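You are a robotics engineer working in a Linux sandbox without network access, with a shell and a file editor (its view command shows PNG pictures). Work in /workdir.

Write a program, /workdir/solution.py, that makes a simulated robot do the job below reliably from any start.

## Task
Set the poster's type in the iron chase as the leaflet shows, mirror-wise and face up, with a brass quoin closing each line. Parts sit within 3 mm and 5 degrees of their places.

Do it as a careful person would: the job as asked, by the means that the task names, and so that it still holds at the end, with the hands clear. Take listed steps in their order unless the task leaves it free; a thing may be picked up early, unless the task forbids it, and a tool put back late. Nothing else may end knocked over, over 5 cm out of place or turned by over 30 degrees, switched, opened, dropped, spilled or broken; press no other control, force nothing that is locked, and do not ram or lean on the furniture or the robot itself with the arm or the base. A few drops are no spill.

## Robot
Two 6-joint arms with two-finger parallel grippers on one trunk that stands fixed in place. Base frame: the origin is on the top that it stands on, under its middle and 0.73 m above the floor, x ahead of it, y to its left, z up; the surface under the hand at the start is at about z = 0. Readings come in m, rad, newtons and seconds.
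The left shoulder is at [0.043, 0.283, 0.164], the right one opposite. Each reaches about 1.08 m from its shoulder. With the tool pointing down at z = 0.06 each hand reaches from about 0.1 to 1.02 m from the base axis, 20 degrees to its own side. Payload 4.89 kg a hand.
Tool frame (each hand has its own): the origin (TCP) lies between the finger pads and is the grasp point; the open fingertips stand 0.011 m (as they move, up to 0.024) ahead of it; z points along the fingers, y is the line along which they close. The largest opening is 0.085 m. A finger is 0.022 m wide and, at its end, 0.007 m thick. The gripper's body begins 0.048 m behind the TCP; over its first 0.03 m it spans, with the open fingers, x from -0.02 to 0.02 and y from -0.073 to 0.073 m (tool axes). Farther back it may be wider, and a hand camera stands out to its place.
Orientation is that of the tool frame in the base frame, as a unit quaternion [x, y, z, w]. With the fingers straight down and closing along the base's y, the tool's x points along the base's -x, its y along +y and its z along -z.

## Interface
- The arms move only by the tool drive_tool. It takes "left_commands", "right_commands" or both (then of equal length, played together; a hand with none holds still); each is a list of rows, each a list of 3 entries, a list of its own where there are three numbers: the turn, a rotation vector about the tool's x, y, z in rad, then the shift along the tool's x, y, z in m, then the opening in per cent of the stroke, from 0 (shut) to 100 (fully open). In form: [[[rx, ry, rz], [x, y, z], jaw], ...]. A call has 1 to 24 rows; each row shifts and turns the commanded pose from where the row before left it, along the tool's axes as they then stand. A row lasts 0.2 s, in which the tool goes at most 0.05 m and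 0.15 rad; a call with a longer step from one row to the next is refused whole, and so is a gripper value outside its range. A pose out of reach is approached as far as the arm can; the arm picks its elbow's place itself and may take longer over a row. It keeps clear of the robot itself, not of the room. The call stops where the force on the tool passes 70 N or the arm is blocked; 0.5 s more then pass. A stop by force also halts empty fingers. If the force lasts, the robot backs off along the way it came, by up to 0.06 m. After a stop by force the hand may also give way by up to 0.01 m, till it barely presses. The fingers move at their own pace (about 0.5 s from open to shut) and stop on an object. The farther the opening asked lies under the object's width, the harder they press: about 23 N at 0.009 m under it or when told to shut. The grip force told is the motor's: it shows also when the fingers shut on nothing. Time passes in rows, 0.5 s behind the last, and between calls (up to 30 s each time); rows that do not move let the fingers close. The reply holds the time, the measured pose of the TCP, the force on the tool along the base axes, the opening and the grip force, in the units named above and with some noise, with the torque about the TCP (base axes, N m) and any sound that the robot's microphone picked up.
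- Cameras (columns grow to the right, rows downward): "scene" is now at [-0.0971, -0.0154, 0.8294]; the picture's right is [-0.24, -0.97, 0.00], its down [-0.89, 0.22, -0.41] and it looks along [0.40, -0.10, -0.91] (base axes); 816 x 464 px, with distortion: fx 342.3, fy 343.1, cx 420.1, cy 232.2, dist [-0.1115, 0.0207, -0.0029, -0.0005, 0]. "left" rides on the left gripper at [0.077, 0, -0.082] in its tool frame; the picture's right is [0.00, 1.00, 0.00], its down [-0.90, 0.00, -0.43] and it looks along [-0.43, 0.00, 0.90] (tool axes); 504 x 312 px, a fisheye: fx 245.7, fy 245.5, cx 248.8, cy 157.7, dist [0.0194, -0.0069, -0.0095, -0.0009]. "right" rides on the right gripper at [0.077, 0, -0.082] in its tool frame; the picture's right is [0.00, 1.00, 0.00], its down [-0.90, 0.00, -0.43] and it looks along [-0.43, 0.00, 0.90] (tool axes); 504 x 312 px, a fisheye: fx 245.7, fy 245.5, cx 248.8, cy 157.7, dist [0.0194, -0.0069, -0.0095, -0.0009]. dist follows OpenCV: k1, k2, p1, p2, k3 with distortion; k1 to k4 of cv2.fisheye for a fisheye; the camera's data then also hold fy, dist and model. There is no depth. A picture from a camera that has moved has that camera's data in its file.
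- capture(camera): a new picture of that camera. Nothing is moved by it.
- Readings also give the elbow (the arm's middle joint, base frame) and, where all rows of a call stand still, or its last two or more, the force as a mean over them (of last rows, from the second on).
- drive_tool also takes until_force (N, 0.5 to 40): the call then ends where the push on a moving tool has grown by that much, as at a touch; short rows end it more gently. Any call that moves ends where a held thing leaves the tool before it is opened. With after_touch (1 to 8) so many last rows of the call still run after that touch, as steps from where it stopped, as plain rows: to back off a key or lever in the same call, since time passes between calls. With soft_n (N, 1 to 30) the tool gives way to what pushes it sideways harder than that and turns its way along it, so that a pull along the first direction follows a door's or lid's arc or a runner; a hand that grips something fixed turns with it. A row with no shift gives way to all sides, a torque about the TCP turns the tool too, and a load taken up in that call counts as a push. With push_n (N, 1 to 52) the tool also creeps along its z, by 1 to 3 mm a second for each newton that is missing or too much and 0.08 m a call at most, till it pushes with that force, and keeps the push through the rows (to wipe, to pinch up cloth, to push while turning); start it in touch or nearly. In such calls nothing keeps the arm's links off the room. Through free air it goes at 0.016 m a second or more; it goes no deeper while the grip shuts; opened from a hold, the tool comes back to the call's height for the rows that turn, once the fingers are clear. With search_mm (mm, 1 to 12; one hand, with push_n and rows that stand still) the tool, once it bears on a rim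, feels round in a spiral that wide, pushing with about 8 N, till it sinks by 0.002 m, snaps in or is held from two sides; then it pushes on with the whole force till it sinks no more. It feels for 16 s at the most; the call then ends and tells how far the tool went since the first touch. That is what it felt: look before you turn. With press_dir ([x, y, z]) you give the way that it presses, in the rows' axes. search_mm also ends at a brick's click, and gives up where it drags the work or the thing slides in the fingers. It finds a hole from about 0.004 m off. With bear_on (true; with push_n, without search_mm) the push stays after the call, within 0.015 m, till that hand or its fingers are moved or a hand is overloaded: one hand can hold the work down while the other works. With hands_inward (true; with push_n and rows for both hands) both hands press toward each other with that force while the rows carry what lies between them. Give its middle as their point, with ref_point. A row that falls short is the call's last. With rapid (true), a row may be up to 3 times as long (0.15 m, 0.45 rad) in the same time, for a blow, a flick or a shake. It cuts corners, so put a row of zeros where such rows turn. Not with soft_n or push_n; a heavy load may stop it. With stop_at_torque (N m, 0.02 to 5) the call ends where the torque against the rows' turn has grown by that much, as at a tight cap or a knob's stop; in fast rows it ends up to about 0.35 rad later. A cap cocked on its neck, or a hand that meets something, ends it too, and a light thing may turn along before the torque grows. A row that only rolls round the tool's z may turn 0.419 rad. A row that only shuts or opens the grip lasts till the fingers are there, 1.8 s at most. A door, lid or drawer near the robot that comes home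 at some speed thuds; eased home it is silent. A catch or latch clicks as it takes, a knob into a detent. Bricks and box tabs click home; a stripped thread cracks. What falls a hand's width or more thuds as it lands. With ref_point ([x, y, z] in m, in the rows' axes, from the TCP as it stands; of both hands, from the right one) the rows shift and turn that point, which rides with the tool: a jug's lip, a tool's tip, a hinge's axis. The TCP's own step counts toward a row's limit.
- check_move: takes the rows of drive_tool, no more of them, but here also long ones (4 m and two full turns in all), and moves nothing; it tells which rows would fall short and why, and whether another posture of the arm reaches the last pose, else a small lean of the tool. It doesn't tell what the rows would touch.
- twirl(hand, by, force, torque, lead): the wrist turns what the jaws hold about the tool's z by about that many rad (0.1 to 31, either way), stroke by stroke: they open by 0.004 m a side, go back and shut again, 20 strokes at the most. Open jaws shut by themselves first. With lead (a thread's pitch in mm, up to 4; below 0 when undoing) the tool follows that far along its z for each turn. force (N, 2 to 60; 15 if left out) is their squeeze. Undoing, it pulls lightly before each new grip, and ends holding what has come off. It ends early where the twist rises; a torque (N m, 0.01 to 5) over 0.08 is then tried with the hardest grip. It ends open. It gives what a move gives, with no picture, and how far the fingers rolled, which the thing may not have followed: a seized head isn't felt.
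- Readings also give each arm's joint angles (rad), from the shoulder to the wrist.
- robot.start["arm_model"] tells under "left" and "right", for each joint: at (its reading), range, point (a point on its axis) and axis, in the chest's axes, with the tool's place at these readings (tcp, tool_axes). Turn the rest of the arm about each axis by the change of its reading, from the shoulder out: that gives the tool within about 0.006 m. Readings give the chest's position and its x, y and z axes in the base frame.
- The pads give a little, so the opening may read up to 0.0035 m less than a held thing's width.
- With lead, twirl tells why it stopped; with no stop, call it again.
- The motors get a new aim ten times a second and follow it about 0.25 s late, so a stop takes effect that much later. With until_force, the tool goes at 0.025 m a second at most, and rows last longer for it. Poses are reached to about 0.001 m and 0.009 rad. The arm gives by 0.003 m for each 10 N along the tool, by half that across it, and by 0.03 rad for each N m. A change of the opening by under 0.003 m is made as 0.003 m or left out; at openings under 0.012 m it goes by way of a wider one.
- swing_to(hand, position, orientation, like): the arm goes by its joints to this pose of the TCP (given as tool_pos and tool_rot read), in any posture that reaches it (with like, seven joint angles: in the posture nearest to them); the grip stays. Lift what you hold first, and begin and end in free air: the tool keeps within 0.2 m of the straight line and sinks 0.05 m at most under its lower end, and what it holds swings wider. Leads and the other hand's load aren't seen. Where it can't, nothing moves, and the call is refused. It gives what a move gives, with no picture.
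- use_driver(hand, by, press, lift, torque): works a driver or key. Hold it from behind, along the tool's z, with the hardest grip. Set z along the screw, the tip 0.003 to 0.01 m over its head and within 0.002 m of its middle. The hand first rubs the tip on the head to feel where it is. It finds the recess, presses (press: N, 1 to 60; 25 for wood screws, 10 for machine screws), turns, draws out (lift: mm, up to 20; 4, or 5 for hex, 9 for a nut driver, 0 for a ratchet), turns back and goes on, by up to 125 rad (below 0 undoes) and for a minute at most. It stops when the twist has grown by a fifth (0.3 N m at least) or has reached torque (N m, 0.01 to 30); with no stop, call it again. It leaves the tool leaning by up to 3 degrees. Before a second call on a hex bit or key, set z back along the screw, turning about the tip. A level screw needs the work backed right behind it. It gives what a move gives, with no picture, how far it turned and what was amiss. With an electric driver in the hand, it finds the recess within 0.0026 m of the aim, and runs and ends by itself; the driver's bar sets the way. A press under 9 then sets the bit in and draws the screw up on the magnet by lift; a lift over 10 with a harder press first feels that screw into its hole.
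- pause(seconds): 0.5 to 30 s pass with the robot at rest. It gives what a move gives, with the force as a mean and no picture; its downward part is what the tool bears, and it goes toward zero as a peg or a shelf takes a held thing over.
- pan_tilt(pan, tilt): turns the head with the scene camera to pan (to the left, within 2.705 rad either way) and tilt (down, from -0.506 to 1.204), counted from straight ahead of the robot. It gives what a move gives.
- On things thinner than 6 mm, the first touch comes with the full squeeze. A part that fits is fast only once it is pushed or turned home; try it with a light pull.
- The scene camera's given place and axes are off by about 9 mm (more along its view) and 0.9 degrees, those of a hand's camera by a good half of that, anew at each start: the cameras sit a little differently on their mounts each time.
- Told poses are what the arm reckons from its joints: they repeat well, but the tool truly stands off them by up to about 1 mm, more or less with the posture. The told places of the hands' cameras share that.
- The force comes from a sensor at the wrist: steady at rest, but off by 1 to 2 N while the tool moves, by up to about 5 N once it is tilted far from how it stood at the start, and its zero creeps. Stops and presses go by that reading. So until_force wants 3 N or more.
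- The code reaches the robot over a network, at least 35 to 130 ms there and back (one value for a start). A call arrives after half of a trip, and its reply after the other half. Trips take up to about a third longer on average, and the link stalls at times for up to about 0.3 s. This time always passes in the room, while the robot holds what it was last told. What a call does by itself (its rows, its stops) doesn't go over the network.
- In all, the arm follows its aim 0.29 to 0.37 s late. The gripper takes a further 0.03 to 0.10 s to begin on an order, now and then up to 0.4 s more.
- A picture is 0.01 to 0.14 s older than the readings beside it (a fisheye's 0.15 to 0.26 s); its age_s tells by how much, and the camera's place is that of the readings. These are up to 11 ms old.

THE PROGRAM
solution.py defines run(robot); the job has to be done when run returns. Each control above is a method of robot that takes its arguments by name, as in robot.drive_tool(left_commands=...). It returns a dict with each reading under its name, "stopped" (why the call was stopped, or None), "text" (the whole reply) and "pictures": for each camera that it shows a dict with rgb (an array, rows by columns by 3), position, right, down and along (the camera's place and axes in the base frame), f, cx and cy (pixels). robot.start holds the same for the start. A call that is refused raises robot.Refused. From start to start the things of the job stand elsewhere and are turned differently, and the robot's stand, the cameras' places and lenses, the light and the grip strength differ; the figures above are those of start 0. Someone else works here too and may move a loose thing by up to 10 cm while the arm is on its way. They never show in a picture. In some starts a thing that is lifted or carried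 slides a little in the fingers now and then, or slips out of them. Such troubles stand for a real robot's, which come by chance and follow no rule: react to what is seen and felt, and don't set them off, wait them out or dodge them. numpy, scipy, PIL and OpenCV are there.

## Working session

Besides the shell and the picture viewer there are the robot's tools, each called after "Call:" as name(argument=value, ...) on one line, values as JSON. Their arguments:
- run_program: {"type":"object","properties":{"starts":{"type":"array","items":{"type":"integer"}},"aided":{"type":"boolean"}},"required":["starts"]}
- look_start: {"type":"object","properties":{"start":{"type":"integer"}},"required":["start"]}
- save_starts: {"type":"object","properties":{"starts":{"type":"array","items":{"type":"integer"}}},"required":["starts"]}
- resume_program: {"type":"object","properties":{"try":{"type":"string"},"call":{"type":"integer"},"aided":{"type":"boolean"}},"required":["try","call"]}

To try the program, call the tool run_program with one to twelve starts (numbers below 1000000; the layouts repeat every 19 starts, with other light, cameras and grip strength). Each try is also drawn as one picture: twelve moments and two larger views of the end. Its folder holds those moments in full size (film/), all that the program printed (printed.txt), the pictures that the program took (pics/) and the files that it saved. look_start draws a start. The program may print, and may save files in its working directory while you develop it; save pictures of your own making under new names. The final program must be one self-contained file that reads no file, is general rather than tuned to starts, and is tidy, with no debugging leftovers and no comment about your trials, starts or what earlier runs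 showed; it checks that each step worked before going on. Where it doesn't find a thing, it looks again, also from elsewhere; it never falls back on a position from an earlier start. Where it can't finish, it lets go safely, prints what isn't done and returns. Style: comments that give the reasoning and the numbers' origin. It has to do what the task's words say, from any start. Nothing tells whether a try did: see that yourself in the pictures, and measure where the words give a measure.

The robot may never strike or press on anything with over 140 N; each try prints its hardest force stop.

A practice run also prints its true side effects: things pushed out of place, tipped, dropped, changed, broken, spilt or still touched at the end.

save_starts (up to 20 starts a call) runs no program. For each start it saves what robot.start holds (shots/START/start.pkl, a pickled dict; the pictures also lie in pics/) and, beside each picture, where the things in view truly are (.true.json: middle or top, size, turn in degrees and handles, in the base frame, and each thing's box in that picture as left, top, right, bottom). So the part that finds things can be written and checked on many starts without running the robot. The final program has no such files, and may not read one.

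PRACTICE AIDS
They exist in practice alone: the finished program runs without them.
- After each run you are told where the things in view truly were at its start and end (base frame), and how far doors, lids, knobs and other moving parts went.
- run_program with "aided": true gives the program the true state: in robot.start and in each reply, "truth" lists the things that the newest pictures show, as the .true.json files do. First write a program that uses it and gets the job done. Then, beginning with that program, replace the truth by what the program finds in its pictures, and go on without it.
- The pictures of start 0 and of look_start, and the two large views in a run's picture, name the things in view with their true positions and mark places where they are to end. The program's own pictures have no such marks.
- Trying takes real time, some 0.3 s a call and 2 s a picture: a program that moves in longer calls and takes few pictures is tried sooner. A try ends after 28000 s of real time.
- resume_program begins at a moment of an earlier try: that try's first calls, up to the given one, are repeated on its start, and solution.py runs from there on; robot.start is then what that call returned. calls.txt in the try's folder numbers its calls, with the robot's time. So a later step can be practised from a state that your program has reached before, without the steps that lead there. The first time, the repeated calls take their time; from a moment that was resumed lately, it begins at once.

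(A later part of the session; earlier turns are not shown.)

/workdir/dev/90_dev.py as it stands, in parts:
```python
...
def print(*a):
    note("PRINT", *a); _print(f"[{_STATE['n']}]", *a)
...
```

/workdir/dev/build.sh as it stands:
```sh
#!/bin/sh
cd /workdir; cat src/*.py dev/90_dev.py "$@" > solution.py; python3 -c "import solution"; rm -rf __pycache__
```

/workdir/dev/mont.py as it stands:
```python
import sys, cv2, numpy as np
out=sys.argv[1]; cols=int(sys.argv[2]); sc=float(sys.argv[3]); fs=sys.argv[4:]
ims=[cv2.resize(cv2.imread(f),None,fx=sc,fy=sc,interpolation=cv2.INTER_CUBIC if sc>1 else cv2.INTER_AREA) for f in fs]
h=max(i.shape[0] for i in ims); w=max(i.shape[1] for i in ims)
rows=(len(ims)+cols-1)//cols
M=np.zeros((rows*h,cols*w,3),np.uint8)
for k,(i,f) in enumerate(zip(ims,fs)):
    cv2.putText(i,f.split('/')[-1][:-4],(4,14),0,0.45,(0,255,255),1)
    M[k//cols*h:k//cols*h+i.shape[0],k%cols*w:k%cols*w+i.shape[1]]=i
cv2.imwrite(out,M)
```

View /tmp/m.png

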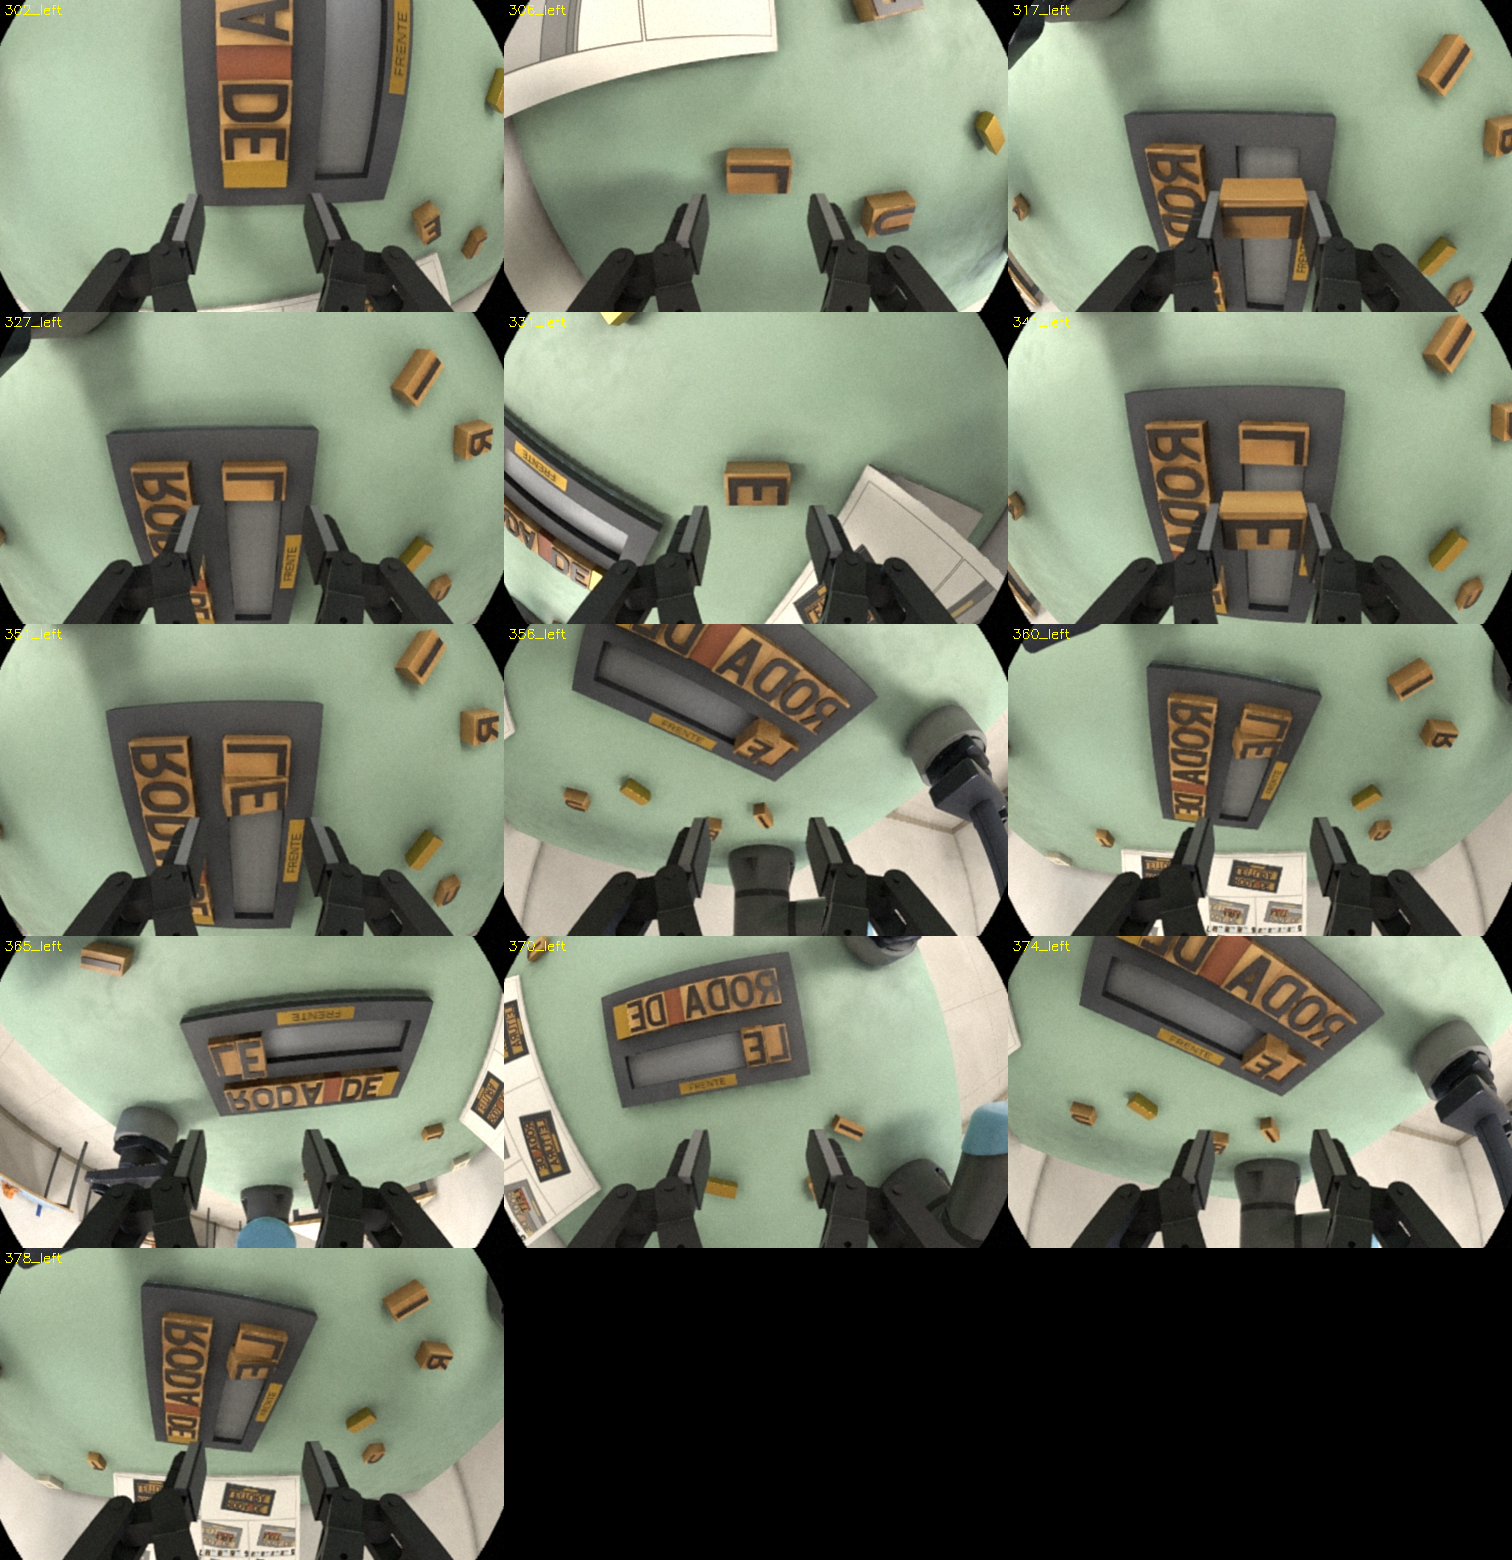

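```bash
cd /workdir && cp -r src dev/src_v2 && sh dev/build.sh && P=runs/028_start211/pics; F=$(ls $P/*.png | awk -F/ '{split($NF,a,"_"); if (a[1]+0>=380 && a[1]+0<=470) print $0}'); python3 dev/mont.py /tmp/m.png 4 0.8 $F
```

```text
(no output)
```

Call:
run_program(starts=[211], aided=true)

```text
start 211: the program ran to its end; ended at 668 s after 467 calls; force stops 0; side effects: none; picture: runs/029_start211/film.png
truly, at the start (base frame, m): iron chase middle [0.27, 0.047, 0.009], turned 167.0 degrees; letter r type block middle [0.471, -0.123, 0.012], turned 159.0 degrees; letter o type block middle [0.508, -0.369, 0.012], turned 27.0 degrees; letter d type block middle [0.362, -0.102, 0.012], turned 7.0 degrees; letter a type block middle [0.209, -0.321, 0.012], turned 26.0 degrees; blank space block middle [0.431, 0.247, 0.01], turned 126.0 degrees; letter d type block middle [0.342, -0.275, 0.012], turned -32.0 degrees; letter e type block middle [0.473, -0.021, 0.012], turned -179.0 degrees; brass quoin middle [0.331, 0.251, 0.01], turned -126.0 degrees; letter l type block middle [0.551, 0.274, 0.012], turned -94.0 degrees; letter e type block middle [0.464, 0.157, 0.012], turned 111.0 degrees; letter i type block middle [0.14, 0.235, 0.012], turned 44.0 degrees; letter t type block middle [0.479, -0.229, 0.012], turned -96.0 degrees; letter u type block middle [0.441, 0.324, 0.012], turned 92.0 degrees; letter r type block middle [0.203, 0.309, 0.012], turned -178.0 degrees; letter a type block middle [0.447, 0.079, 0.012], turned 8.0 degrees
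truly, at the end (base frame, m): iron chase middle [0.27, 0.047, 0.009], turned 167.0 degrees; letter r type block middle [0.177, 0.034, 0.02], turned 167.0 degrees; letter o type block middle [0.204, 0.028, 0.02], turned -13.0 degrees; letter d type block middle [0.23, 0.023, 0.02], turned 167.0 degrees; letter a type block middle [0.34, 0.064, 0.02], turned 167.0 degrees; blank space block middle [0.281, 0.011, 0.018], turned 167.0 degrees; letter d type block middle [0.304, 0.006, 0.02], turned 167.0 degrees; letter e type block middle [0.329, 0.001, 0.02], turned 167.0 degrees; brass quoin middle [0.365, 0.059, 0.018], turned 168.0 degrees; letter l type block middle [0.19, 0.098, 0.02], turned 167.0 degrees; letter e type block middle [0.214, 0.092, 0.02], turned 167.0 degrees; letter i type block middle [0.234, 0.088, 0.02], turned -13.0 degrees; letter t type block middle [0.257, 0.083, 0.02], turned 167.0 degrees; letter u type block middle [0.285, 0.076, 0.02], turned 167.0 degrees; letter r type block middle [0.313, 0.071, 0.02], turned 167.0 degrees; letter a type block middle [0.257, 0.016, 0.02], turned 167.0 degrees
[467] Both lines are set and closed.
pictures 66 calls 467 robot s 667.8 real s 515
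```

View /tmp/m.png

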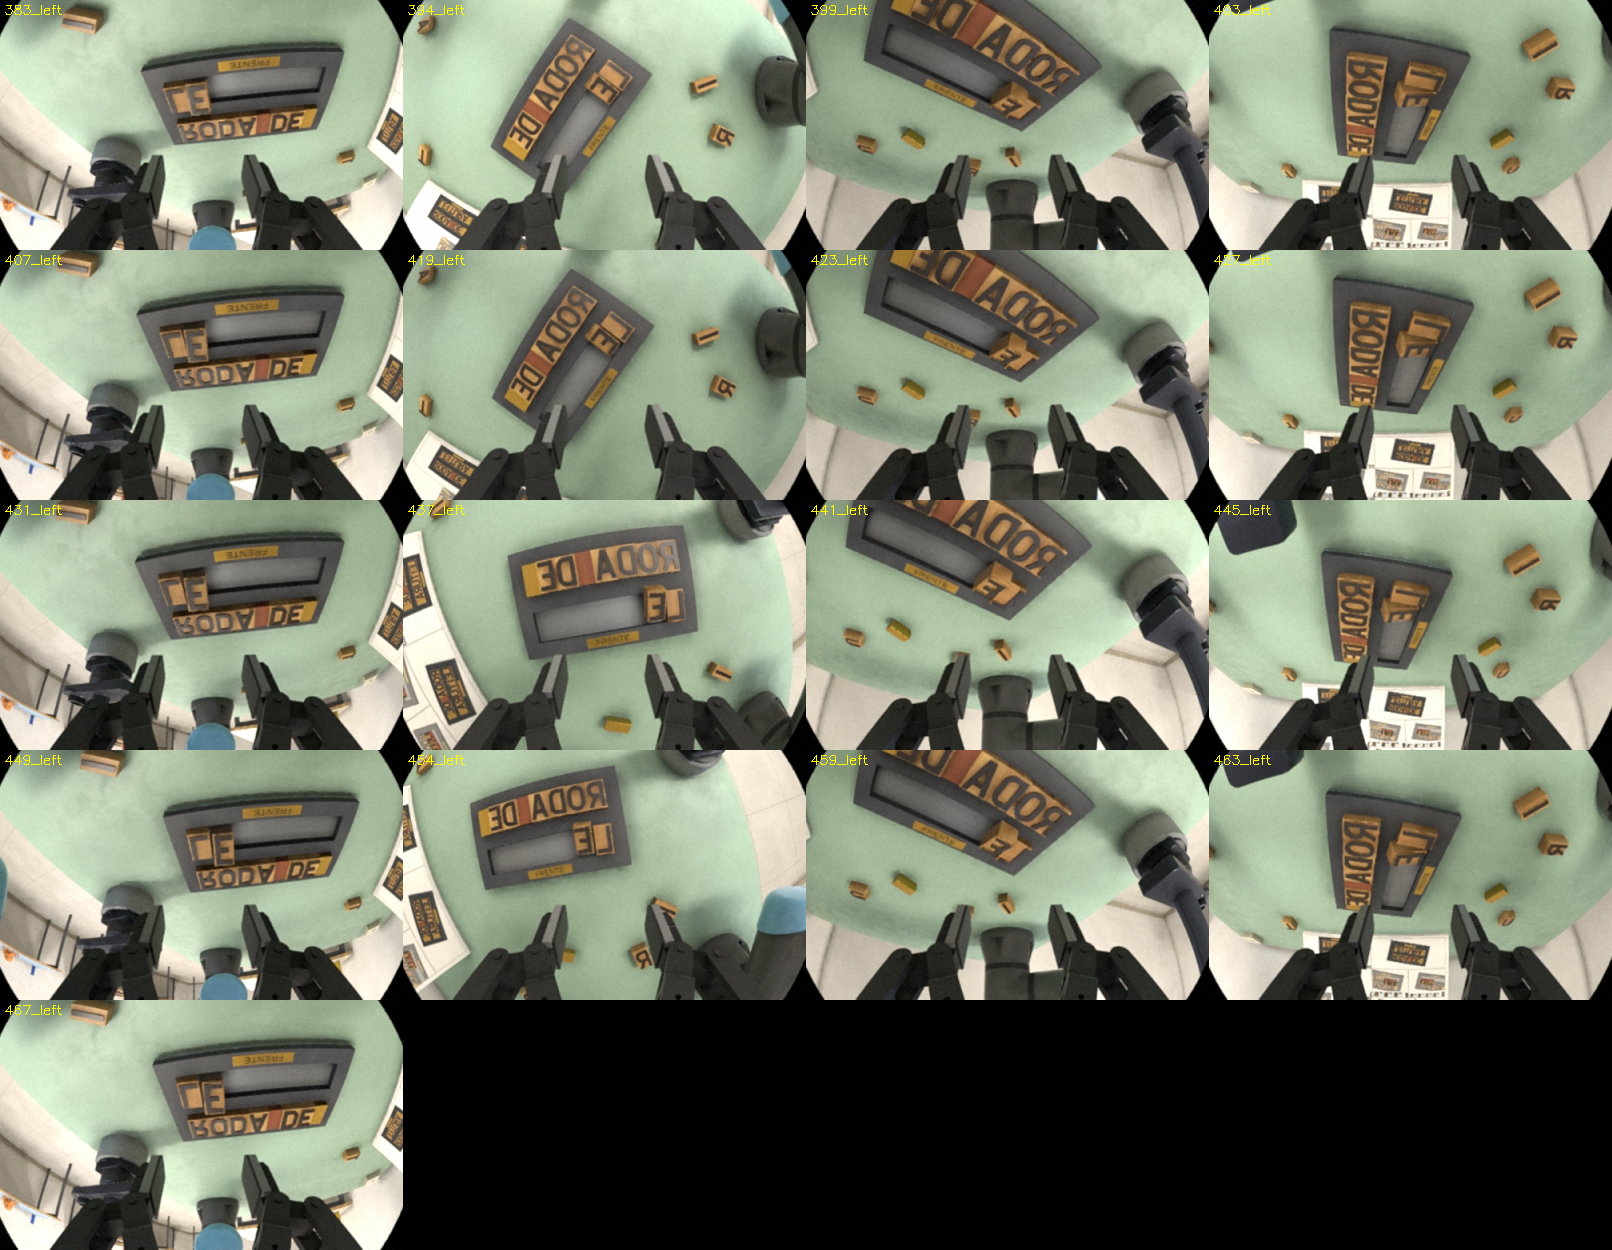

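```bash
cd /workdir && grep -n -A14 "===== E" runs/029_start211/notes.txt | tail -32 | cut -c1-200; cat > solution.py <<'E'
import numpy as np
def run(robot):
    s=robot.start
    print(s['text'][:900])
    for c in ('left','scene'):
        r=robot.capture(camera=c)
    for t in r.get('truth') or []:
        if 'letter e' in t['name'] or 'letter l' in t['name'] or 'chase' in t['name']: print({k:v for k,v in t.items() if k not in ('box',)})
    r=robot.capture(camera='left')
    for t in r.get('truth') or []:
        if 'letter e' in t['name']: print({k:v for k,v in t.items() if k not in ('box',)})
E
```

```text
92:[216 307s 267r] ===== E
93-[216 307s 267r] option E (473.5 -21.6 -179.1) left 0.9 True 0 -1
94-[221 316s 275r] seen ((E 473.9 -21.7 -179.2 0.98) (E 463.3 157.9 110.3 0.97))
95-[221 316s 275r] option E (473.9 -21.7 -179.2) left 0.3 True 0 -1
96-[231 327s 284r] chase (-0.8 -0.3 -0.3) 0.9
97-[231 327s 284r] in hand [-0.   0.   0.7] 0.96 TRUE e [ 0.5 -0.4  0.7] yaw -0 tilt 7
98-[232 330s 286r]   feel [-4.5 -2.5 15. ] False [-4.  -2.1 15.1] [-0.6  0.2  0.2]
99-[233 331s 288r]   feel [-4.5 -2.5  8. ] False [-4.4 -2.3  7.9] [-0.7  0.7  0.1]
100-[234 333s 289r]   feel [-4.5  4.   7.9] True [-4.   0.2  8. ] [-0.8 -0.2 -0.1]
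101-[235 335s 291r]   feel [-4.5 -0.1  4.5] False [-4.1 -0.4  4.5] [-0.8  0.8  0. ]
102-[236 337s 293r]   feel [ 6.  -0.1  4.5] True [-0.5  0.2  5. ] [ 2.   0.4 -0.7]
103-[240 341s 295r] chase (-0.4 0.6 0.2) 1
104-[240 341s 295r] in place E 1 [-1.6 -0.1 -0. ] 0.2 0.92 TRUE e [-1.  -0.6  0.5] yaw -0 tilt 0
105-[240 341s 295r] ===== quoin
106-[240 341s 296r] option quoin (414.5 -267.1 94) left 1.1 True 0 -1
--
132:[289 412s 346r] ===== E
133-[289 412s 346r] option E (462.2 157.1 110.8) left 1.2 True 0 -1
134-[293 416s 349r] seen ((E 463.5 155.9 110.6 0.95))
135-[293 416s 349r] option E (463.5 155.9 110.6) left 0.6 True 0 -1
136-[303 428s 356r] chase (1 0.1 -0.1) 0.69
137-[303 428s 356r] in hand [ 0.  -0.   0.2] 0.95 TRUE e [1.2 0.7 0.3] yaw -0 tilt 7
138-[304 431s 358r]   feel [-4.5 -2.5 15. ] False [-4.1 -3.  14.6] [-0.3  0.7  0. ]
139-[305 432s 359r]   feel [-4.5 -2.5  8. ] False [-4.4 -2.9  7.8] [-0.7  0.5  0.1]
140-[306 434s 360r]   feel [-4.5  4.   7.8] True [-4.7  0.1  7.7] [-0.6 -0.1 -0.3]
141-[307 436s 362r]   feel [-4.5 -0.2  4.5] False [-4.4 -0.3  4.8] [-0.5  0.8 -0.6]
142-[308 438s 363r]   feel [ 6.  -0.2  4.8] True [-2.  -0.4  5.1] [ 1.1  0.3 -0.4]
143-[312 442s 366r] chase (-1.6 -0 0.1) 0.66
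144-[312 442s 366r] in place E 1 [-0.1  0.4 -0. ] 1.1 0.96 TRUE e [0.8 0.4 0.5] yaw 0 tilt 0
145-[312 442s 366r] ===== I
146-[312 442s 366r] option I (141.2 234 44) right 2.6 True 0 -1
```

Call:
resume_program(try="runs/028_start211", call=305, aided=true)

```text
start 211: the program ran to its end; ended at 439 s after 3 calls; force stops 0; side effects: type is still touched; picture: runs/030_start211/film.png
truly, at the start (base frame, m): iron chase middle [0.27, 0.047, 0.009], turned 167.0 degrees; letter r type block middle [0.471, -0.123, 0.012], turned 159.0 degrees; letter o type block middle [0.508, -0.369, 0.012], turned 27.0 degrees; letter d type block middle [0.362, -0.102, 0.012], turned 7.0 degrees; letter a type block middle [0.209, -0.321, 0.012], turned 26.0 degrees; blank space block middle [0.431, 0.247, 0.01], turned 126.0 degrees; letter d type block middle [0.342, -0.275, 0.012], turned -32.0 degrees; letter e type block middle [0.473, -0.021, 0.012], turned -179.0 degrees; brass quoin middle [0.331, 0.251, 0.01], turned -126.0 degrees; letter l type block middle [0.551, 0.274, 0.012], turned -94.0 degrees; letter e type block middle [0.464, 0.157, 0.012], turned 111.0 degrees; letter i type block middle [0.14, 0.235, 0.012], turned 44.0 degrees; letter t type block middle [0.479, -0.229, 0.012], turned -96.0 degrees; letter u type block middle [0.441, 0.324, 0.012], turned 92.0 degrees; letter r type block middle [0.203, 0.309, 0.012], turned -178.0 degrees; letter a type block middle [0.447, 0.079, 0.012], turned 8.0 degrees
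truly, at the end (base frame, m): iron chase middle [0.27, 0.047, 0.009], turned 167.0 degrees; letter r type block middle [0.177, 0.034, 0.02], turned 167.0 degrees; letter o type block middle [0.204, 0.029, 0.02], turned -13.0 degrees; letter d type block middle [0.23, 0.022, 0.02], turned 167.0 degrees; letter a type block middle [0.209, -0.321, 0.012], turned 26.0 degrees; blank space block middle [0.281, 0.011, 0.018], turned 167.0 degrees; letter d type block middle [0.304, 0.006, 0.02], turned 167.0 degrees; letter e type block middle [0.329, 0.0, 0.02], turned 167.0 degrees; brass quoin middle [0.331, 0.251, 0.01], turned -126.0 degrees; letter l type block middle [0.191, 0.098, 0.02], turned 167.0 degrees; letter e type block middle [0.219, 0.089, 0.028], turned 167.0 degrees; letter i type block middle [0.14, 0.235, 0.012], turned 44.0 degrees; letter t type block middle [0.479, -0.229, 0.012], turned -96.0 degrees; letter u type block middle [0.441, 0.324, 0.012], turned 92.0 degrees; letter r type block middle [0.203, 0.309, 0.012], turned -178.0 degrees; letter a type block middle [0.257, 0.016, 0.02], turned 167.0 degrees
t: 438.4
left_tool_pos: [0.2198, 0.0915, 0.0445]
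left_tool_rot: [0.114, 0.991, -0.063, -0.012]
left_wrist_force: [-0.7, 0.5, 0.4]
left_ft_torque: [-0.06, -0.09, 0.01]
left_grip_width: 0.042
left_finger_force: 21.7
left_joint angles: [0.656, -0.061, 0.0, 2.534, 2.517, 1.45, 0.429]
left_elbow: [0.0349, 0.4301, 0.5881]
right_tool_pos: [0.338, -0.3651, 0.4722]
right_tool_rot: [0.148, 0.989, -0.002, 0.001]
right_wrist_force: [-0.6, 0.0, -0.9]
right_ft_torque: [0.02, -0.08, 0.0]
right_grip_width: 0.054
right_finger_force: 0.1
right_joint angles: [-0.293, -0.494, 0.0, 1.6, 1.11, 1.574, 0.003]
right_elbow: [-0.131, -0.355, 0.538]
left joints allow a turn about the tool's z of: [3.491, -2.618]
chest position: [-0.0001, 0.0001, 0.1643]
chest axes: [[1.0, 0.0, 0.0], [0.0, 1.0, 0.0], [0.0, 0.0, 1.0]]
head pan, tilt: [0.0, 1.152]
{'name': 'iron chase', 'centre': [0.27, 0.047, 0.009], 'size': [0.246, 0.152, 0.018], 'yaw': 167.0, 'tilt': 0, 'foot_top_z': [0.0, 0.018]}
{'name': 'letter e type block', 'centre': [0.329, 0.0, 0.02], 'size': [0.024, 0.042, 0.023], 'yaw': 167.0, 'tilt': 0, 'foot_top_z': [0.008, 0.031]}
{'name': 'letter l type block', 'centre': [0.191, 0.098, 0.02], 'size': [0.025, 0.042, 0.023], 'yaw': 167.0, 'tilt': 0, 'foot_top_z': [0.008, 0.031]}
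{'name': 'letter e type block', 'centre': [0.219, 0.089, 0.028], 'size': [0.024, 0.042, 0.023], 'yaw': 167.0, 'tilt': 7, 'foot_top_z': [0.013, 0.042]}
{'name': 'letter e type block', 'centre': [0.329, 0.0, 0.02], 'size': [0.024, 0.042, 0.023], 'yaw': 167.0, 'tilt': 0, 'foot_top_z': [0.008, 0.031]}
{'name': 'letter e type block', 'centre': [0.219, 0.089, 0.028], 'size': [0.024, 0.042, 0.023], 'yaw': 167.0, 'tilt': 7, 'foot_top_z': [0.013, 0.042]}
```

Call:
resume_program(try="runs/028_start211", call=306, aided=true)

```text
start 211: the program ran to its end; ended at 440 s after 3 calls; force stops 0; side effects: type is still touched; picture: runs/031_start211/film.png
truly, at the start (base frame, m): iron chase middle [0.27, 0.047, 0.009], turned 167.0 degrees; letter r type block middle [0.471, -0.123, 0.012], turned 159.0 degrees; letter o type block middle [0.508, -0.369, 0.012], turned 27.0 degrees; letter d type block middle [0.362, -0.102, 0.012], turned 7.0 degrees; letter a type block middle [0.209, -0.321, 0.012], turned 26.0 degrees; blank space block middle [0.431, 0.247, 0.01], turned 126.0 degrees; letter d type block middle [0.342, -0.275, 0.012], turned -32.0 degrees; letter e type block middle [0.473, -0.021, 0.012], turned -179.0 degrees; brass quoin middle [0.331, 0.251, 0.01], turned -126.0 degrees; letter l type block middle [0.551, 0.274, 0.012], turned -94.0 degrees; letter e type block middle [0.464, 0.157, 0.012], turned 111.0 degrees; letter i type block middle [0.14, 0.235, 0.012], turned 44.0 degrees; letter t type block middle [0.479, -0.229, 0.012], turned -96.0 degrees; letter u type block middle [0.441, 0.324, 0.012], turned 92.0 degrees; letter r type block middle [0.203, 0.309, 0.012], turned -178.0 degrees; letter a type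 block middle [0.447, 0.079, 0.012], turned 8.0 degrees
truly, at the end (base frame, m): iron chase middle [0.27, 0.047, 0.009], turned 167.0 degrees; letter r type block middle [0.177, 0.034, 0.02], turned 167.0 degrees; letter o type block middle [0.204, 0.029, 0.02], turned -13.0 degrees; letter d type block middle [0.23, 0.022, 0.02], turned 167.0 degrees; letter a type block middle [0.209, -0.321, 0.012], turned 26.0 degrees; blank space block middle [0.281, 0.011, 0.018], turned 167.0 degrees; letter d type block middle [0.304, 0.006, 0.02], turned 167.0 degrees; letter e type block middle [0.329, 0.0, 0.02], turned 167.0 degrees; brass quoin middle [0.331, 0.251, 0.01], turned -126.0 degrees; letter l type block middle [0.191, 0.098, 0.02], turned 167.0 degrees; letter e type block middle [0.219, 0.089, 0.028], turned 167.0 degrees; letter i type block middle [0.14, 0.235, 0.012], turned 44.0 degrees; letter t type block middle [0.479, -0.229, 0.012], turned -96.0 degrees; letter u type block middle [0.441, 0.324, 0.012], turned 92.0 degrees; letter r type block middle [0.203, 0.309, 0.012], turned -178.0 degrees; letter a type block middle [0.257, 0.016, 0.02], turned 167.0 degrees
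t: 439.4
left_tool_pos: [0.2199, 0.0915, 0.0444]
left_tool_rot: [0.114, 0.991, -0.063, -0.012]
left_wrist_force: [-0.5, 0.2, 0.1]
left_ft_torque: [-0.03, -0.09, 0.01]
left_grip_width: 0.042
left_finger_force: 21.7
left_joint angles: [0.656, -0.061, 0.0, 2.534, 2.519, 1.452, 0.429]
left_elbow: [0.0349, 0.4301, 0.5881]
right_tool_pos: [0.338, -0.3651, 0.4722]
right_tool_rot: [0.148, 0.989, -0.002, 0.001]
right_wrist_force: [-0.7, -0.3, -1.1]
right_ft_torque: [0.06, -0.09, 0.0]
right_grip_width: 0.054
right_finger_force: 0.1
right_joint angles: [-0.293, -0.494, 0.0, 1.6, 1.11, 1.574, 0.003]
right_elbow: [-0.131, -0.355, 0.538]
left joints allow a turn about the tool's z of: [3.491, -2.618]
chest position: [-0.0001, 0.0001, 0.1643]
chest axes: [[1.0, 0.0, 0.0], [0.0, 1.0, 0.0], [0.0, 0.0, 1.0]]
head pan, tilt: [0.0, 1.152]
stopped in row 2 (left hand): the force on the tool changed by as muc
{'name': 'iron chase', 'centre': [0.27, 0.047, 0.009], 'size': [0.246, 0.152, 0.018], 'yaw': 167.0, 'tilt': 0, 'foot_top_z': [0.0, 0.018]}
{'name': 'letter e type block', 'centre': [0.329, 0.0, 0.02], 'size': [0.024, 0.042, 0.023], 'yaw': 167.0, 'tilt': 0, 'foot_top_z': [0.008, 0.031]}
{'name': 'letter l type block', 'centre': [0.191, 0.098, 0.02], 'size': [0.025, 0.042, 0.023], 'yaw': 167.0, 'tilt': 0, 'foot_top_z': [0.008, 0.031]}
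{'name': 'letter e type block', 'centre': [0.219, 0.089, 0.028], 'size': [0.024, 0.042, 0.023], 'yaw': 167.0, 'tilt': 7, 'foot_top_z': [0.013, 0.042]}
{'name': 'letter e type block', 'centre': [0.329, 0.0, 0.02], 'size': [0.024, 0.042, 0.023], 'yaw': 167.0, 'tilt': 0, 'foot_top_z': [0.008, 0.031]}
{'name': 'letter e type block', 'centre': [0.219, 0.089, 0.028], 'size': [0.024, 0.042, 0.023], 'yaw': 167.0, 'tilt': 7, 'foot_top_z': [0.013, 0.042]}
```

Call:
resume_program(try="runs/028_start211", call=307, aided=true)

```text
start 211: the program ran to its end; ended at 441 s after 3 calls; force stops 0; side effects: type is still touched; picture: runs/032_start211/film.png
truly, at the start (base frame, m): iron chase middle [0.27, 0.047, 0.009], turned 167.0 degrees; letter r type block middle [0.471, -0.123, 0.012], turned 159.0 degrees; letter o type block middle [0.508, -0.369, 0.012], turned 27.0 degrees; letter d type block middle [0.362, -0.102, 0.012], turned 7.0 degrees; letter a type block middle [0.209, -0.321, 0.012], turned 26.0 degrees; blank space block middle [0.431, 0.247, 0.01], turned 126.0 degrees; letter d type block middle [0.342, -0.275, 0.012], turned -32.0 degrees; letter e type block middle [0.473, -0.021, 0.012], turned -179.0 degrees; brass quoin middle [0.331, 0.251, 0.01], turned -126.0 degrees; letter l type block middle [0.551, 0.274, 0.012], turned -94.0 degrees; letter e type block middle [0.464, 0.157, 0.012], turned 111.0 degrees; letter i type block middle [0.14, 0.235, 0.012], turned 44.0 degrees; letter t type block middle [0.479, -0.229, 0.012], turned -96.0 degrees; letter u type block middle [0.441, 0.324, 0.012], turned 92.0 degrees; letter r type block middle [0.203, 0.309, 0.012], turned -178.0 degrees; letter a type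 block middle [0.447, 0.079, 0.012], turned 8.0 degrees
truly, at the end (base frame, m): iron chase middle [0.27, 0.047, 0.009], turned 167.0 degrees; letter r type block middle [0.177, 0.034, 0.02], turned 167.0 degrees; letter o type block middle [0.204, 0.029, 0.02], turned -13.0 degrees; letter d type block middle [0.23, 0.022, 0.02], turned 167.0 degrees; letter a type block middle [0.209, -0.321, 0.012], turned 26.0 degrees; blank space block middle [0.281, 0.011, 0.018], turned 167.0 degrees; letter d type block middle [0.304, 0.006, 0.02], turned 167.0 degrees; letter e type block middle [0.329, 0.0, 0.02], turned 167.0 degrees; brass quoin middle [0.331, 0.251, 0.01], turned -126.0 degrees; letter l type block middle [0.191, 0.098, 0.02], turned 167.0 degrees; letter e type block middle [0.219, 0.089, 0.028], turned 167.0 degrees; letter i type block middle [0.14, 0.235, 0.012], turned 44.0 degrees; letter t type block middle [0.479, -0.229, 0.012], turned -96.0 degrees; letter u type block middle [0.441, 0.324, 0.012], turned 92.0 degrees; letter r type block middle [0.203, 0.309, 0.012], turned -178.0 degrees; letter a type block middle [0.257, 0.016, 0.02], turned 167.0 degrees
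t: 440.6
left_tool_pos: [0.22, 0.0902, 0.0449]
left_tool_rot: [0.114, 0.992, -0.05, -0.007]
left_wrist_force: [-0.3, -0.2, 1.0]
left_ft_torque: [-0.14, -0.07, 0.01]
left_grip_width: 0.042
left_finger_force: 21.7
left_joint angles: [0.677, -0.052, 0.0, 2.522, 2.51, 1.477, 0.45]
left_elbow: [0.0379, 0.4291, 0.5881]
right_tool_pos: [0.338, -0.3652, 0.4722]
right_tool_rot: [0.148, 0.989, -0.002, 0.001]
right_wrist_force: [-0.3, 0.0, -0.9]
right_ft_torque: [0.02, -0.02, 0.01]
right_grip_width: 0.054
right_finger_force: 0.1
right_joint angles: [-0.293, -0.494, 0.0, 1.6, 1.11, 1.574, 0.002]
right_elbow: [-0.131, -0.355, 0.538]
left joints allow a turn about the tool's z of: [3.491, -2.443]
chest position: [-0.0001, 0.0001, 0.1643]
chest axes: [[1.0, 0.0, 0.0], [0.0, 1.0, 0.0], [0.0, 0.0, 1.0]]
head pan, tilt: [0.0, 1.152]
stopped in row 3 (left hand): the force on the tool changed by as much as
{'name': 'iron chase', 'centre': [0.27, 0.047, 0.009], 'size': [0.246, 0.152, 0.018], 'yaw': 167.0, 'tilt': 0, 'foot_top_z': [0.0, 0.018]}
{'name': 'letter e type block', 'centre': [0.329, 0.0, 0.02], 'size': [0.024, 0.042, 0.023], 'yaw': 167.0, 'tilt': 0, 'foot_top_z': [0.008, 0.031]}
{'name': 'letter l type block', 'centre': [0.191, 0.098, 0.02], 'size': [0.025, 0.042, 0.023], 'yaw': 167.0, 'tilt': 0, 'foot_top_z': [0.008, 0.031]}
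{'name': 'letter e type block', 'centre': [0.219, 0.089, 0.028], 'size': [0.024, 0.042, 0.023], 'yaw': 167.0, 'tilt': 6, 'foot_top_z': [0.014, 0.042]}
{'name': 'letter e type block', 'centre': [0.329, 0.0, 0.02], 'size': [0.024, 0.042, 0.023], 'yaw': 167.0, 'tilt': 0, 'foot_top_z': [0.008, 0.031]}
{'name': 'letter e type block', 'centre': [0.219, 0.089, 0.028], 'size': [0.024, 0.042, 0.023], 'yaw': 167.0, 'tilt': 6, 'foot_top_z': [0.014, 0.042]}
```

Call:
resume_program(try="runs/028_start211", call=308, aided=true)

```text
start 211: the program ran to its end; ended at 443 s after 3 calls; force stops 0; side effects: type is still touched; picture: runs/033_start211/film.png
truly, at the start (base frame, m): iron chase middle [0.27, 0.047, 0.009], turned 167.0 degrees; letter r type block middle [0.471, -0.123, 0.012], turned 159.0 degrees; letter o type block middle [0.508, -0.369, 0.012], turned 27.0 degrees; letter d type block middle [0.362, -0.102, 0.012], turned 7.0 degrees; letter a type block middle [0.209, -0.321, 0.012], turned 26.0 degrees; blank space block middle [0.431, 0.247, 0.01], turned 126.0 degrees; letter d type block middle [0.342, -0.275, 0.012], turned -32.0 degrees; letter e type block middle [0.473, -0.021, 0.012], turned -179.0 degrees; brass quoin middle [0.331, 0.251, 0.01], turned -126.0 degrees; letter l type block middle [0.551, 0.274, 0.012], turned -94.0 degrees; letter e type block middle [0.464, 0.157, 0.012], turned 111.0 degrees; letter i type block middle [0.14, 0.235, 0.012], turned 44.0 degrees; letter t type block middle [0.479, -0.229, 0.012], turned -96.0 degrees; letter u type block middle [0.441, 0.324, 0.012], turned 92.0 degrees; letter r type block middle [0.203, 0.309, 0.012], turned -178.0 degrees; letter a type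 block middle [0.447, 0.079, 0.012], turned 8.0 degrees
truly, at the end (base frame, m): iron chase middle [0.27, 0.047, 0.009], turned 167.0 degrees; letter r type block middle [0.177, 0.034, 0.02], turned 167.0 degrees; letter o type block middle [0.204, 0.029, 0.02], turned -13.0 degrees; letter d type block middle [0.23, 0.022, 0.02], turned 167.0 degrees; letter a type block middle [0.209, -0.321, 0.012], turned 26.0 degrees; blank space block middle [0.281, 0.011, 0.018], turned 167.0 degrees; letter d type block middle [0.304, 0.006, 0.02], turned 167.0 degrees; letter e type block middle [0.329, 0.0, 0.02], turned 167.0 degrees; brass quoin middle [0.331, 0.251, 0.01], turned -126.0 degrees; letter l type block middle [0.191, 0.098, 0.02], turned 167.0 degrees; letter e type block middle [0.215, 0.09, 0.029], turned 167.0 degrees; letter i type block middle [0.14, 0.235, 0.012], turned 44.0 degrees; letter t type block middle [0.479, -0.229, 0.012], turned -96.0 degrees; letter u type block middle [0.441, 0.324, 0.012], turned 92.0 degrees; letter r type block middle [0.203, 0.309, 0.012], turned -178.0 degrees; letter a type block middle [0.257, 0.016, 0.02], turned 167.0 degrees
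t: 442.8
left_tool_pos: [0.2155, 0.0906, 0.0462]
left_tool_rot: [0.113, 0.993, -0.016, -0.003]
left_wrist_force: [-1.3, 0.9, 3.1]
left_ft_torque: [-0.16, 0.08, -0.04]
left_grip_width: 0.042
left_finger_force: 21.7
left_joint angles: [0.731, -0.04, 0.0, 2.491, 2.464, 1.541, 0.506]
left_elbow: [0.0419, 0.4261, 0.5891]
right_tool_pos: [0.3379, -0.3651, 0.4722]
right_tool_rot: [0.148, 0.989, -0.002, 0.001]
right_wrist_force: [-0.5, -0.5, -0.9]
right_ft_torque: [0.08, -0.05, 0.01]
right_grip_width: 0.054
right_finger_force: 0.1
right_joint angles: [-0.293, -0.494, 0.0, 1.6, 1.11, 1.574, 0.003]
right_elbow: [-0.131, -0.355, 0.538]
left joints allow a turn about the tool's z of: [3.491, -2.443]
chest position: [-0.0001, 0.0001, 0.1643]
chest axes: [[1.0, 0.0, 0.0], [0.0, 1.0, 0.0], [0.0, 0.0, 1.0]]
head pan, tilt: [0.0, 1.152]
stopped in row 8 (left hand): the force on the tool changed by as mu
{'name': 'iron chase', 'centre': [0.27, 0.047, 0.009], 'size': [0.246, 0.152, 0.018], 'yaw': 167.0, 'tilt': 0, 'foot_top_z': [0.0, 0.018]}
{'name': 'letter e type block', 'centre': [0.329, 0.0, 0.02], 'size': [0.024, 0.042, 0.023], 'yaw': 167.0, 'tilt': 0, 'foot_top_z': [0.008, 0.031]}
{'name': 'letter l type block', 'centre': [0.191, 0.098, 0.02], 'size': [0.025, 0.042, 0.023], 'yaw': 167.0, 'tilt': 0, 'foot_top_z': [0.008, 0.031]}
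{'name': 'letter e type block', 'centre': [0.215, 0.09, 0.029], 'size': [0.024, 0.042, 0.023], 'yaw': 167.0, 'tilt': 2, 'foot_top_z': [0.017, 0.041]}
{'name': 'letter e type block', 'centre': [0.329, 0.0, 0.02], 'size': [0.024, 0.042, 0.023], 'yaw': 167.0, 'tilt': 0, 'foot_top_z': [0.008, 0.031]}
{'name': 'letter e type block', 'centre': [0.215, 0.09, 0.029], 'size': [0.024, 0.042, 0.023], 'yaw': 167.0, 'tilt': 2, 'foot_top_z': [0.017, 0.041]}
```

```bash
cd /workdir && cp solution.py dev/probe.py && cp dev/final_v2.py solution.py && diff -r src dev/src_v2 && echo src unchanged; python3 - <<'E'
import glob,re,numpy as np
wall=[];goin=[];line=[]
for f in sorted(glob.glob('/workdir/runs/*/notes.txt')):
    L=[l for l in open(f) if '  feel' in l]
    def P(l):
        a=re.findall(r'\[([-\d\.\se]+)\]',l.split('feel')[1]); return [np.array(x.split(),float) for x in a], 'True' in l
    for i,l in enumerate(L):
        try: (g,w,F),t=P(l)
        except Exception: continue
        if abs(g[0]+4.5)<.01 and abs(g[1]-4)<.01 and i+1<len(L):
            (g2,w2,F2),t2=P(L[i+1]); (g0,w0,F0),t0=P(L[i-1])
            if abs(g2[0]+4.5)<.01 and abs(g2[2]-4.5)<.01: wall.append((f.split('/')[3],w0[1],w[1],w[2],t,t2,w2[1],w2[2]))
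print(len(wall))
y=np.array([w[2] for w in wall]); d=np.array([w[2]-w[1] for w in wall])
print('wall y pct',np.percentile(y,[0,1,5,25,50,75,95,99,100]).round(1)); print('travel',np.percentile(d,[0,1,5,25,50,75,95,99,100]).round(1))
for w in wall:
    if w[5] or w[2]-w[1]<0.9: print(w)
E
```

```text
src unchanged
655
wall y pct [-1.1 -1.  -0.7 -0.4 -0.2  0.1  0.5  0.7  1.3]
travel [0.  1.1 1.4 2.  2.4 2.8 3.3 3.8 4.1]
('013_start6', np.float64(-0.3), np.float64(-0.3), np.float64(7.2), True, False, np.float64(-0.6), np.float64(5.0))
('015_start9', np.float64(-0.8), np.float64(-0.2), np.float64(6.8), True, False, np.float64(-0.4), np.float64(4.6))
('017_start11', np.float64(-1.7), np.float64(-0.9), np.float64(8.1), True, False, np.float64(-1.3), np.float64(5.1))
```

```bash
cd /workdir && cat > dev/probe.py <<'E'
import numpy as np, cv2
def run(robot):
    s=robot.start
    print('\n'.join(l for l in s['text'].splitlines() if not l.startswith(('right','chest','head','left_elbow','left_joint')))[:900])
    r=robot.capture(camera='left')
    for t in r.get('truth') or []:
        if 'letter e' in t['name'] or 'letter l' in t['name']: print({k:v for k,v in t.items() if k not in ('box',)})
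E
cp dev/probe.py solution.py; cat dev/91_inject.py
```

```text
# ----- development only: parts are let go in mid-carry, to exercise the recovery -----
_INJ = dict(rng=None, job=None, count=0)
_init = Job.__init__
def _init2(self, robot):
    _init(self, robot); _INJ["job"] = self
    _INJ["rng"] = np.random.default_rng(int(abs(sum(robot.start["left_tool_pos"]) + 3 * sum(robot.start["right_tool_pos"])) * 1e5) + _SEED)
Job.__init__ = _init2
_drive2 = Bot.drive
def _drive_inject(self, hand, poses, **o):
    held, rng = _INJ["job"].eyes.held, _INJ["rng"]
    if (held and held.hand == hand and not o and len(poses) > 4 and poses[0][2, 3] > 0.06 and self.opening[hand] < held.span
            and _INJ["count"] < _DROPS and (not _KINDS or _KINDS.get(held.kind, 0) > 0) and rng.random() < _P):
        _INJ["count"] += 1
        if _KINDS: _KINDS[held.kind] -= 1
        k = int(rng.integers(1, min(len(poses) - 1, 20)))
        if rng.random() < _LATE: k = min(20, max(1, len(poses) - int(rng.integers(1, 4))))
        rows = self.rows(hand, poses[:k + 2]); r = rows[hand + "_commands"]
        for row in r[k:]: row[2] += 25
        self.robot.drive_tool(**rows); self.aim[hand] = poses[:k + 2][-1]
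        _drive2(self, hand, [self.aim[hand]])
        note("INJECTED drop", held.kind, np.round(poses[k][:3, 3], 3))
        return "the held thing left the tool"
    return _drive2(self, hand, poses, **o)
Bot.drive = _drive_inject
_SEED, _DROPS, _P, _LATE = 2, 4, 1.0, 0.5; _KINDS = dict(space=1, quoin=2, I=1)
_CAP = 2200; _MAXTRY = 16
```

Call:
resume_program(try="runs/028_start211", call=347, aided=true)

```text
start 211: the program ran to its end; ended at 507 s after 1 calls; force stops 0; side effects: type is still touched; picture: runs/034_start211/film.png
truly, at the start (base frame, m): iron chase middle [0.27, 0.047, 0.009], turned 167.0 degrees; letter r type block middle [0.471, -0.123, 0.012], turned 159.0 degrees; letter o type block middle [0.508, -0.369, 0.012], turned 27.0 degrees; letter d type block middle [0.362, -0.102, 0.012], turned 7.0 degrees; letter a type block middle [0.209, -0.321, 0.012], turned 26.0 degrees; blank space block middle [0.431, 0.247, 0.01], turned 126.0 degrees; letter d type block middle [0.342, -0.275, 0.012], turned -32.0 degrees; letter e type block middle [0.473, -0.021, 0.012], turned -179.0 degrees; brass quoin middle [0.331, 0.251, 0.01], turned -126.0 degrees; letter l type block middle [0.551, 0.274, 0.012], turned -94.0 degrees; letter e type block middle [0.464, 0.157, 0.012], turned 111.0 degrees; letter i type block middle [0.14, 0.235, 0.012], turned 44.0 degrees; letter t type block middle [0.479, -0.229, 0.012], turned -96.0 degrees; letter u type block middle [0.441, 0.324, 0.012], turned 92.0 degrees; letter r type block middle [0.203, 0.309, 0.012], turned -178.0 degrees; letter a type block middle [0.447, 0.079, 0.012], turned 8.0 degrees
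truly, at the end (base frame, m): iron chase middle [0.27, 0.047, 0.009], turned 167.0 degrees; letter r type block middle [0.177, 0.034, 0.02], turned 167.0 degrees; letter o type block middle [0.204, 0.029, 0.02], turned -13.0 degrees; letter d type block middle [0.23, 0.022, 0.02], turned 167.0 degrees; letter a type block middle [0.209, -0.321, 0.012], turned 26.0 degrees; blank space block middle [0.281, 0.011, 0.018], turned 167.0 degrees; letter d type block middle [0.304, 0.006, 0.02], turned 167.0 degrees; letter e type block middle [0.329, 0.0, 0.02], turned 167.0 degrees; brass quoin middle [0.331, 0.251, 0.01], turned -126.0 degrees; letter l type block middle [0.19, 0.098, 0.02], turned 167.0 degrees; letter e type block middle [0.214, 0.089, 0.026], turned 164.0 degrees; letter i type block middle [0.14, 0.235, 0.012], turned 44.0 degrees; letter t type block middle [0.479, -0.229, 0.012], turned -96.0 degrees; letter u type block middle [0.441, 0.324, 0.012], turned 92.0 degrees; letter r type block middle [0.203, 0.309, 0.012], turned -178.0 degrees; letter a type block middle [0.257, 0.016, 0.02], turned 167.0 degrees
t: 506.6
left_tool_pos: [0.2235, 0.0954, 0.055]
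left_tool_rot: [0.246, 0.956, -0.11, -0.115]
left_wrist_force: [2.0, 2.4, 9.6]
left_mean force: [1.63, 1.33, 6.68]
left_ft_torque: [-0.23, -0.02, 0.03]
left_grip_width: 0.0412
left_finger_force: 25.1
left joints allow a turn about the tool's z of: [2.967, -2.967]
{'name': 'letter e type block', 'centre': [0.329, 0.0, 0.02], 'size': [0.024, 0.042, 0.023], 'yaw': 167.0, 'tilt': 0, 'foot_top_z': [0.008, 0.031]}
{'name': 'letter l type block', 'centre': [0.19, 0.098, 0.02], 'size': [0.025, 0.042, 0.023], 'yaw': 167.0, 'tilt': 0, 'foot_top_z': [0.008, 0.031]}
{'name': 'letter e type block', 'centre': [0.214, 0.089, 0.026], 'size': [0.024, 0.042, 0.023], 'yaw': 164.0, 'tilt': 11, 'foot_top_z': [0.01, 0.042]}
```

Call:
resume_program(try="runs/028_start211", call=348, aided=true)

```text
start 211: the program ran to its end; ended at 508 s after 1 calls; force stops 0; side effects: none; picture: runs/035_start211/film.png
truly, at the start (base frame, m): iron chase middle [0.27, 0.047, 0.009], turned 167.0 degrees; letter r type block middle [0.471, -0.123, 0.012], turned 159.0 degrees; letter o type block middle [0.508, -0.369, 0.012], turned 27.0 degrees; letter d type block middle [0.362, -0.102, 0.012], turned 7.0 degrees; letter a type block middle [0.209, -0.321, 0.012], turned 26.0 degrees; blank space block middle [0.431, 0.247, 0.01], turned 126.0 degrees; letter d type block middle [0.342, -0.275, 0.012], turned -32.0 degrees; letter e type block middle [0.473, -0.021, 0.012], turned -179.0 degrees; brass quoin middle [0.331, 0.251, 0.01], turned -126.0 degrees; letter l type block middle [0.551, 0.274, 0.012], turned -94.0 degrees; letter e type block middle [0.464, 0.157, 0.012], turned 111.0 degrees; letter i type block middle [0.14, 0.235, 0.012], turned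 44.0 degrees; letter t type block middle [0.479, -0.229, 0.012], turned -96.0 degrees; letter u type block middle [0.441, 0.324, 0.012], turned 92.0 degrees; letter r type block middle [0.203, 0.309, 0.012], turned -178.0 degrees; letter a type block middle [0.447, 0.079, 0.012], turned 8.0 degrees
truly, at the end (base frame, m): iron chase middle [0.27, 0.047, 0.009], turned 167.0 degrees; letter r type block middle [0.177, 0.034, 0.02], turned 167.0 degrees; letter o type block middle [0.204, 0.029, 0.02], turned -13.0 degrees; letter d type block middle [0.23, 0.022, 0.02], turned 167.0 degrees; letter a type block middle [0.209, -0.321, 0.012], turned 26.0 degrees; blank space block middle [0.281, 0.011, 0.018], turned 167.0 degrees; letter d type block middle [0.304, 0.006, 0.02], turned 167.0 degrees; letter e type block middle [0.329, 0.0, 0.02], turned 167.0 degrees; brass quoin middle [0.331, 0.251, 0.01], turned -126.0 degrees; letter l type block middle [0.191, 0.098, 0.02], turned 166.0 degrees; letter e type block middle [0.215, 0.088, 0.025], turned 164.0 degrees; letter i type block middle [0.14, 0.235, 0.012], turned 44.0 degrees; letter t type block middle [0.479, -0.229, 0.012], turned -96.0 degrees; letter u type block middle [0.441, 0.324, 0.012], turned 92.0 degrees; letter r type block middle [0.203, 0.309, 0.012], turned -178.0 degrees; letter a type block middle [0.257, 0.016, 0.02], turned 167.0 degrees
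t: 507.8
left_tool_pos: [0.2215, 0.0962, 0.0796]
left_tool_rot: [0.246, 0.956, -0.107, -0.116]
left_wrist_force: [-0.9, -0.1, -1.3]
left_ft_torque: [-0.01, -0.08, -0.01]
left_grip_width: 0.0336
left_finger_force: 0.1
left joints allow a turn about the tool's z of: [2.967, -2.967]
stopped in row 3 (left hand): the held thing left the tool; the commanded pose is now the measured one
{'name': 'letter e type block', 'centre': [0.329, 0.0, 0.02], 'size': [0.024, 0.042, 0.023], 'yaw': 167.0, 'tilt': 0, 'foot_top_z': [0.008, 0.031]}
{'name': 'letter l type block', 'centre': [0.191, 0.098, 0.02], 'size': [0.025, 0.042, 0.023], 'yaw': 166.0, 'tilt': 0, 'foot_top_z': [0.008, 0.031]}
{'name': 'letter e type block', 'centre': [0.215, 0.088, 0.025], 'size': [0.024, 0.042, 0.023], 'yaw': 164.0, 'tilt': 17, 'foot_top_z': [0.008, 0.042]}
```

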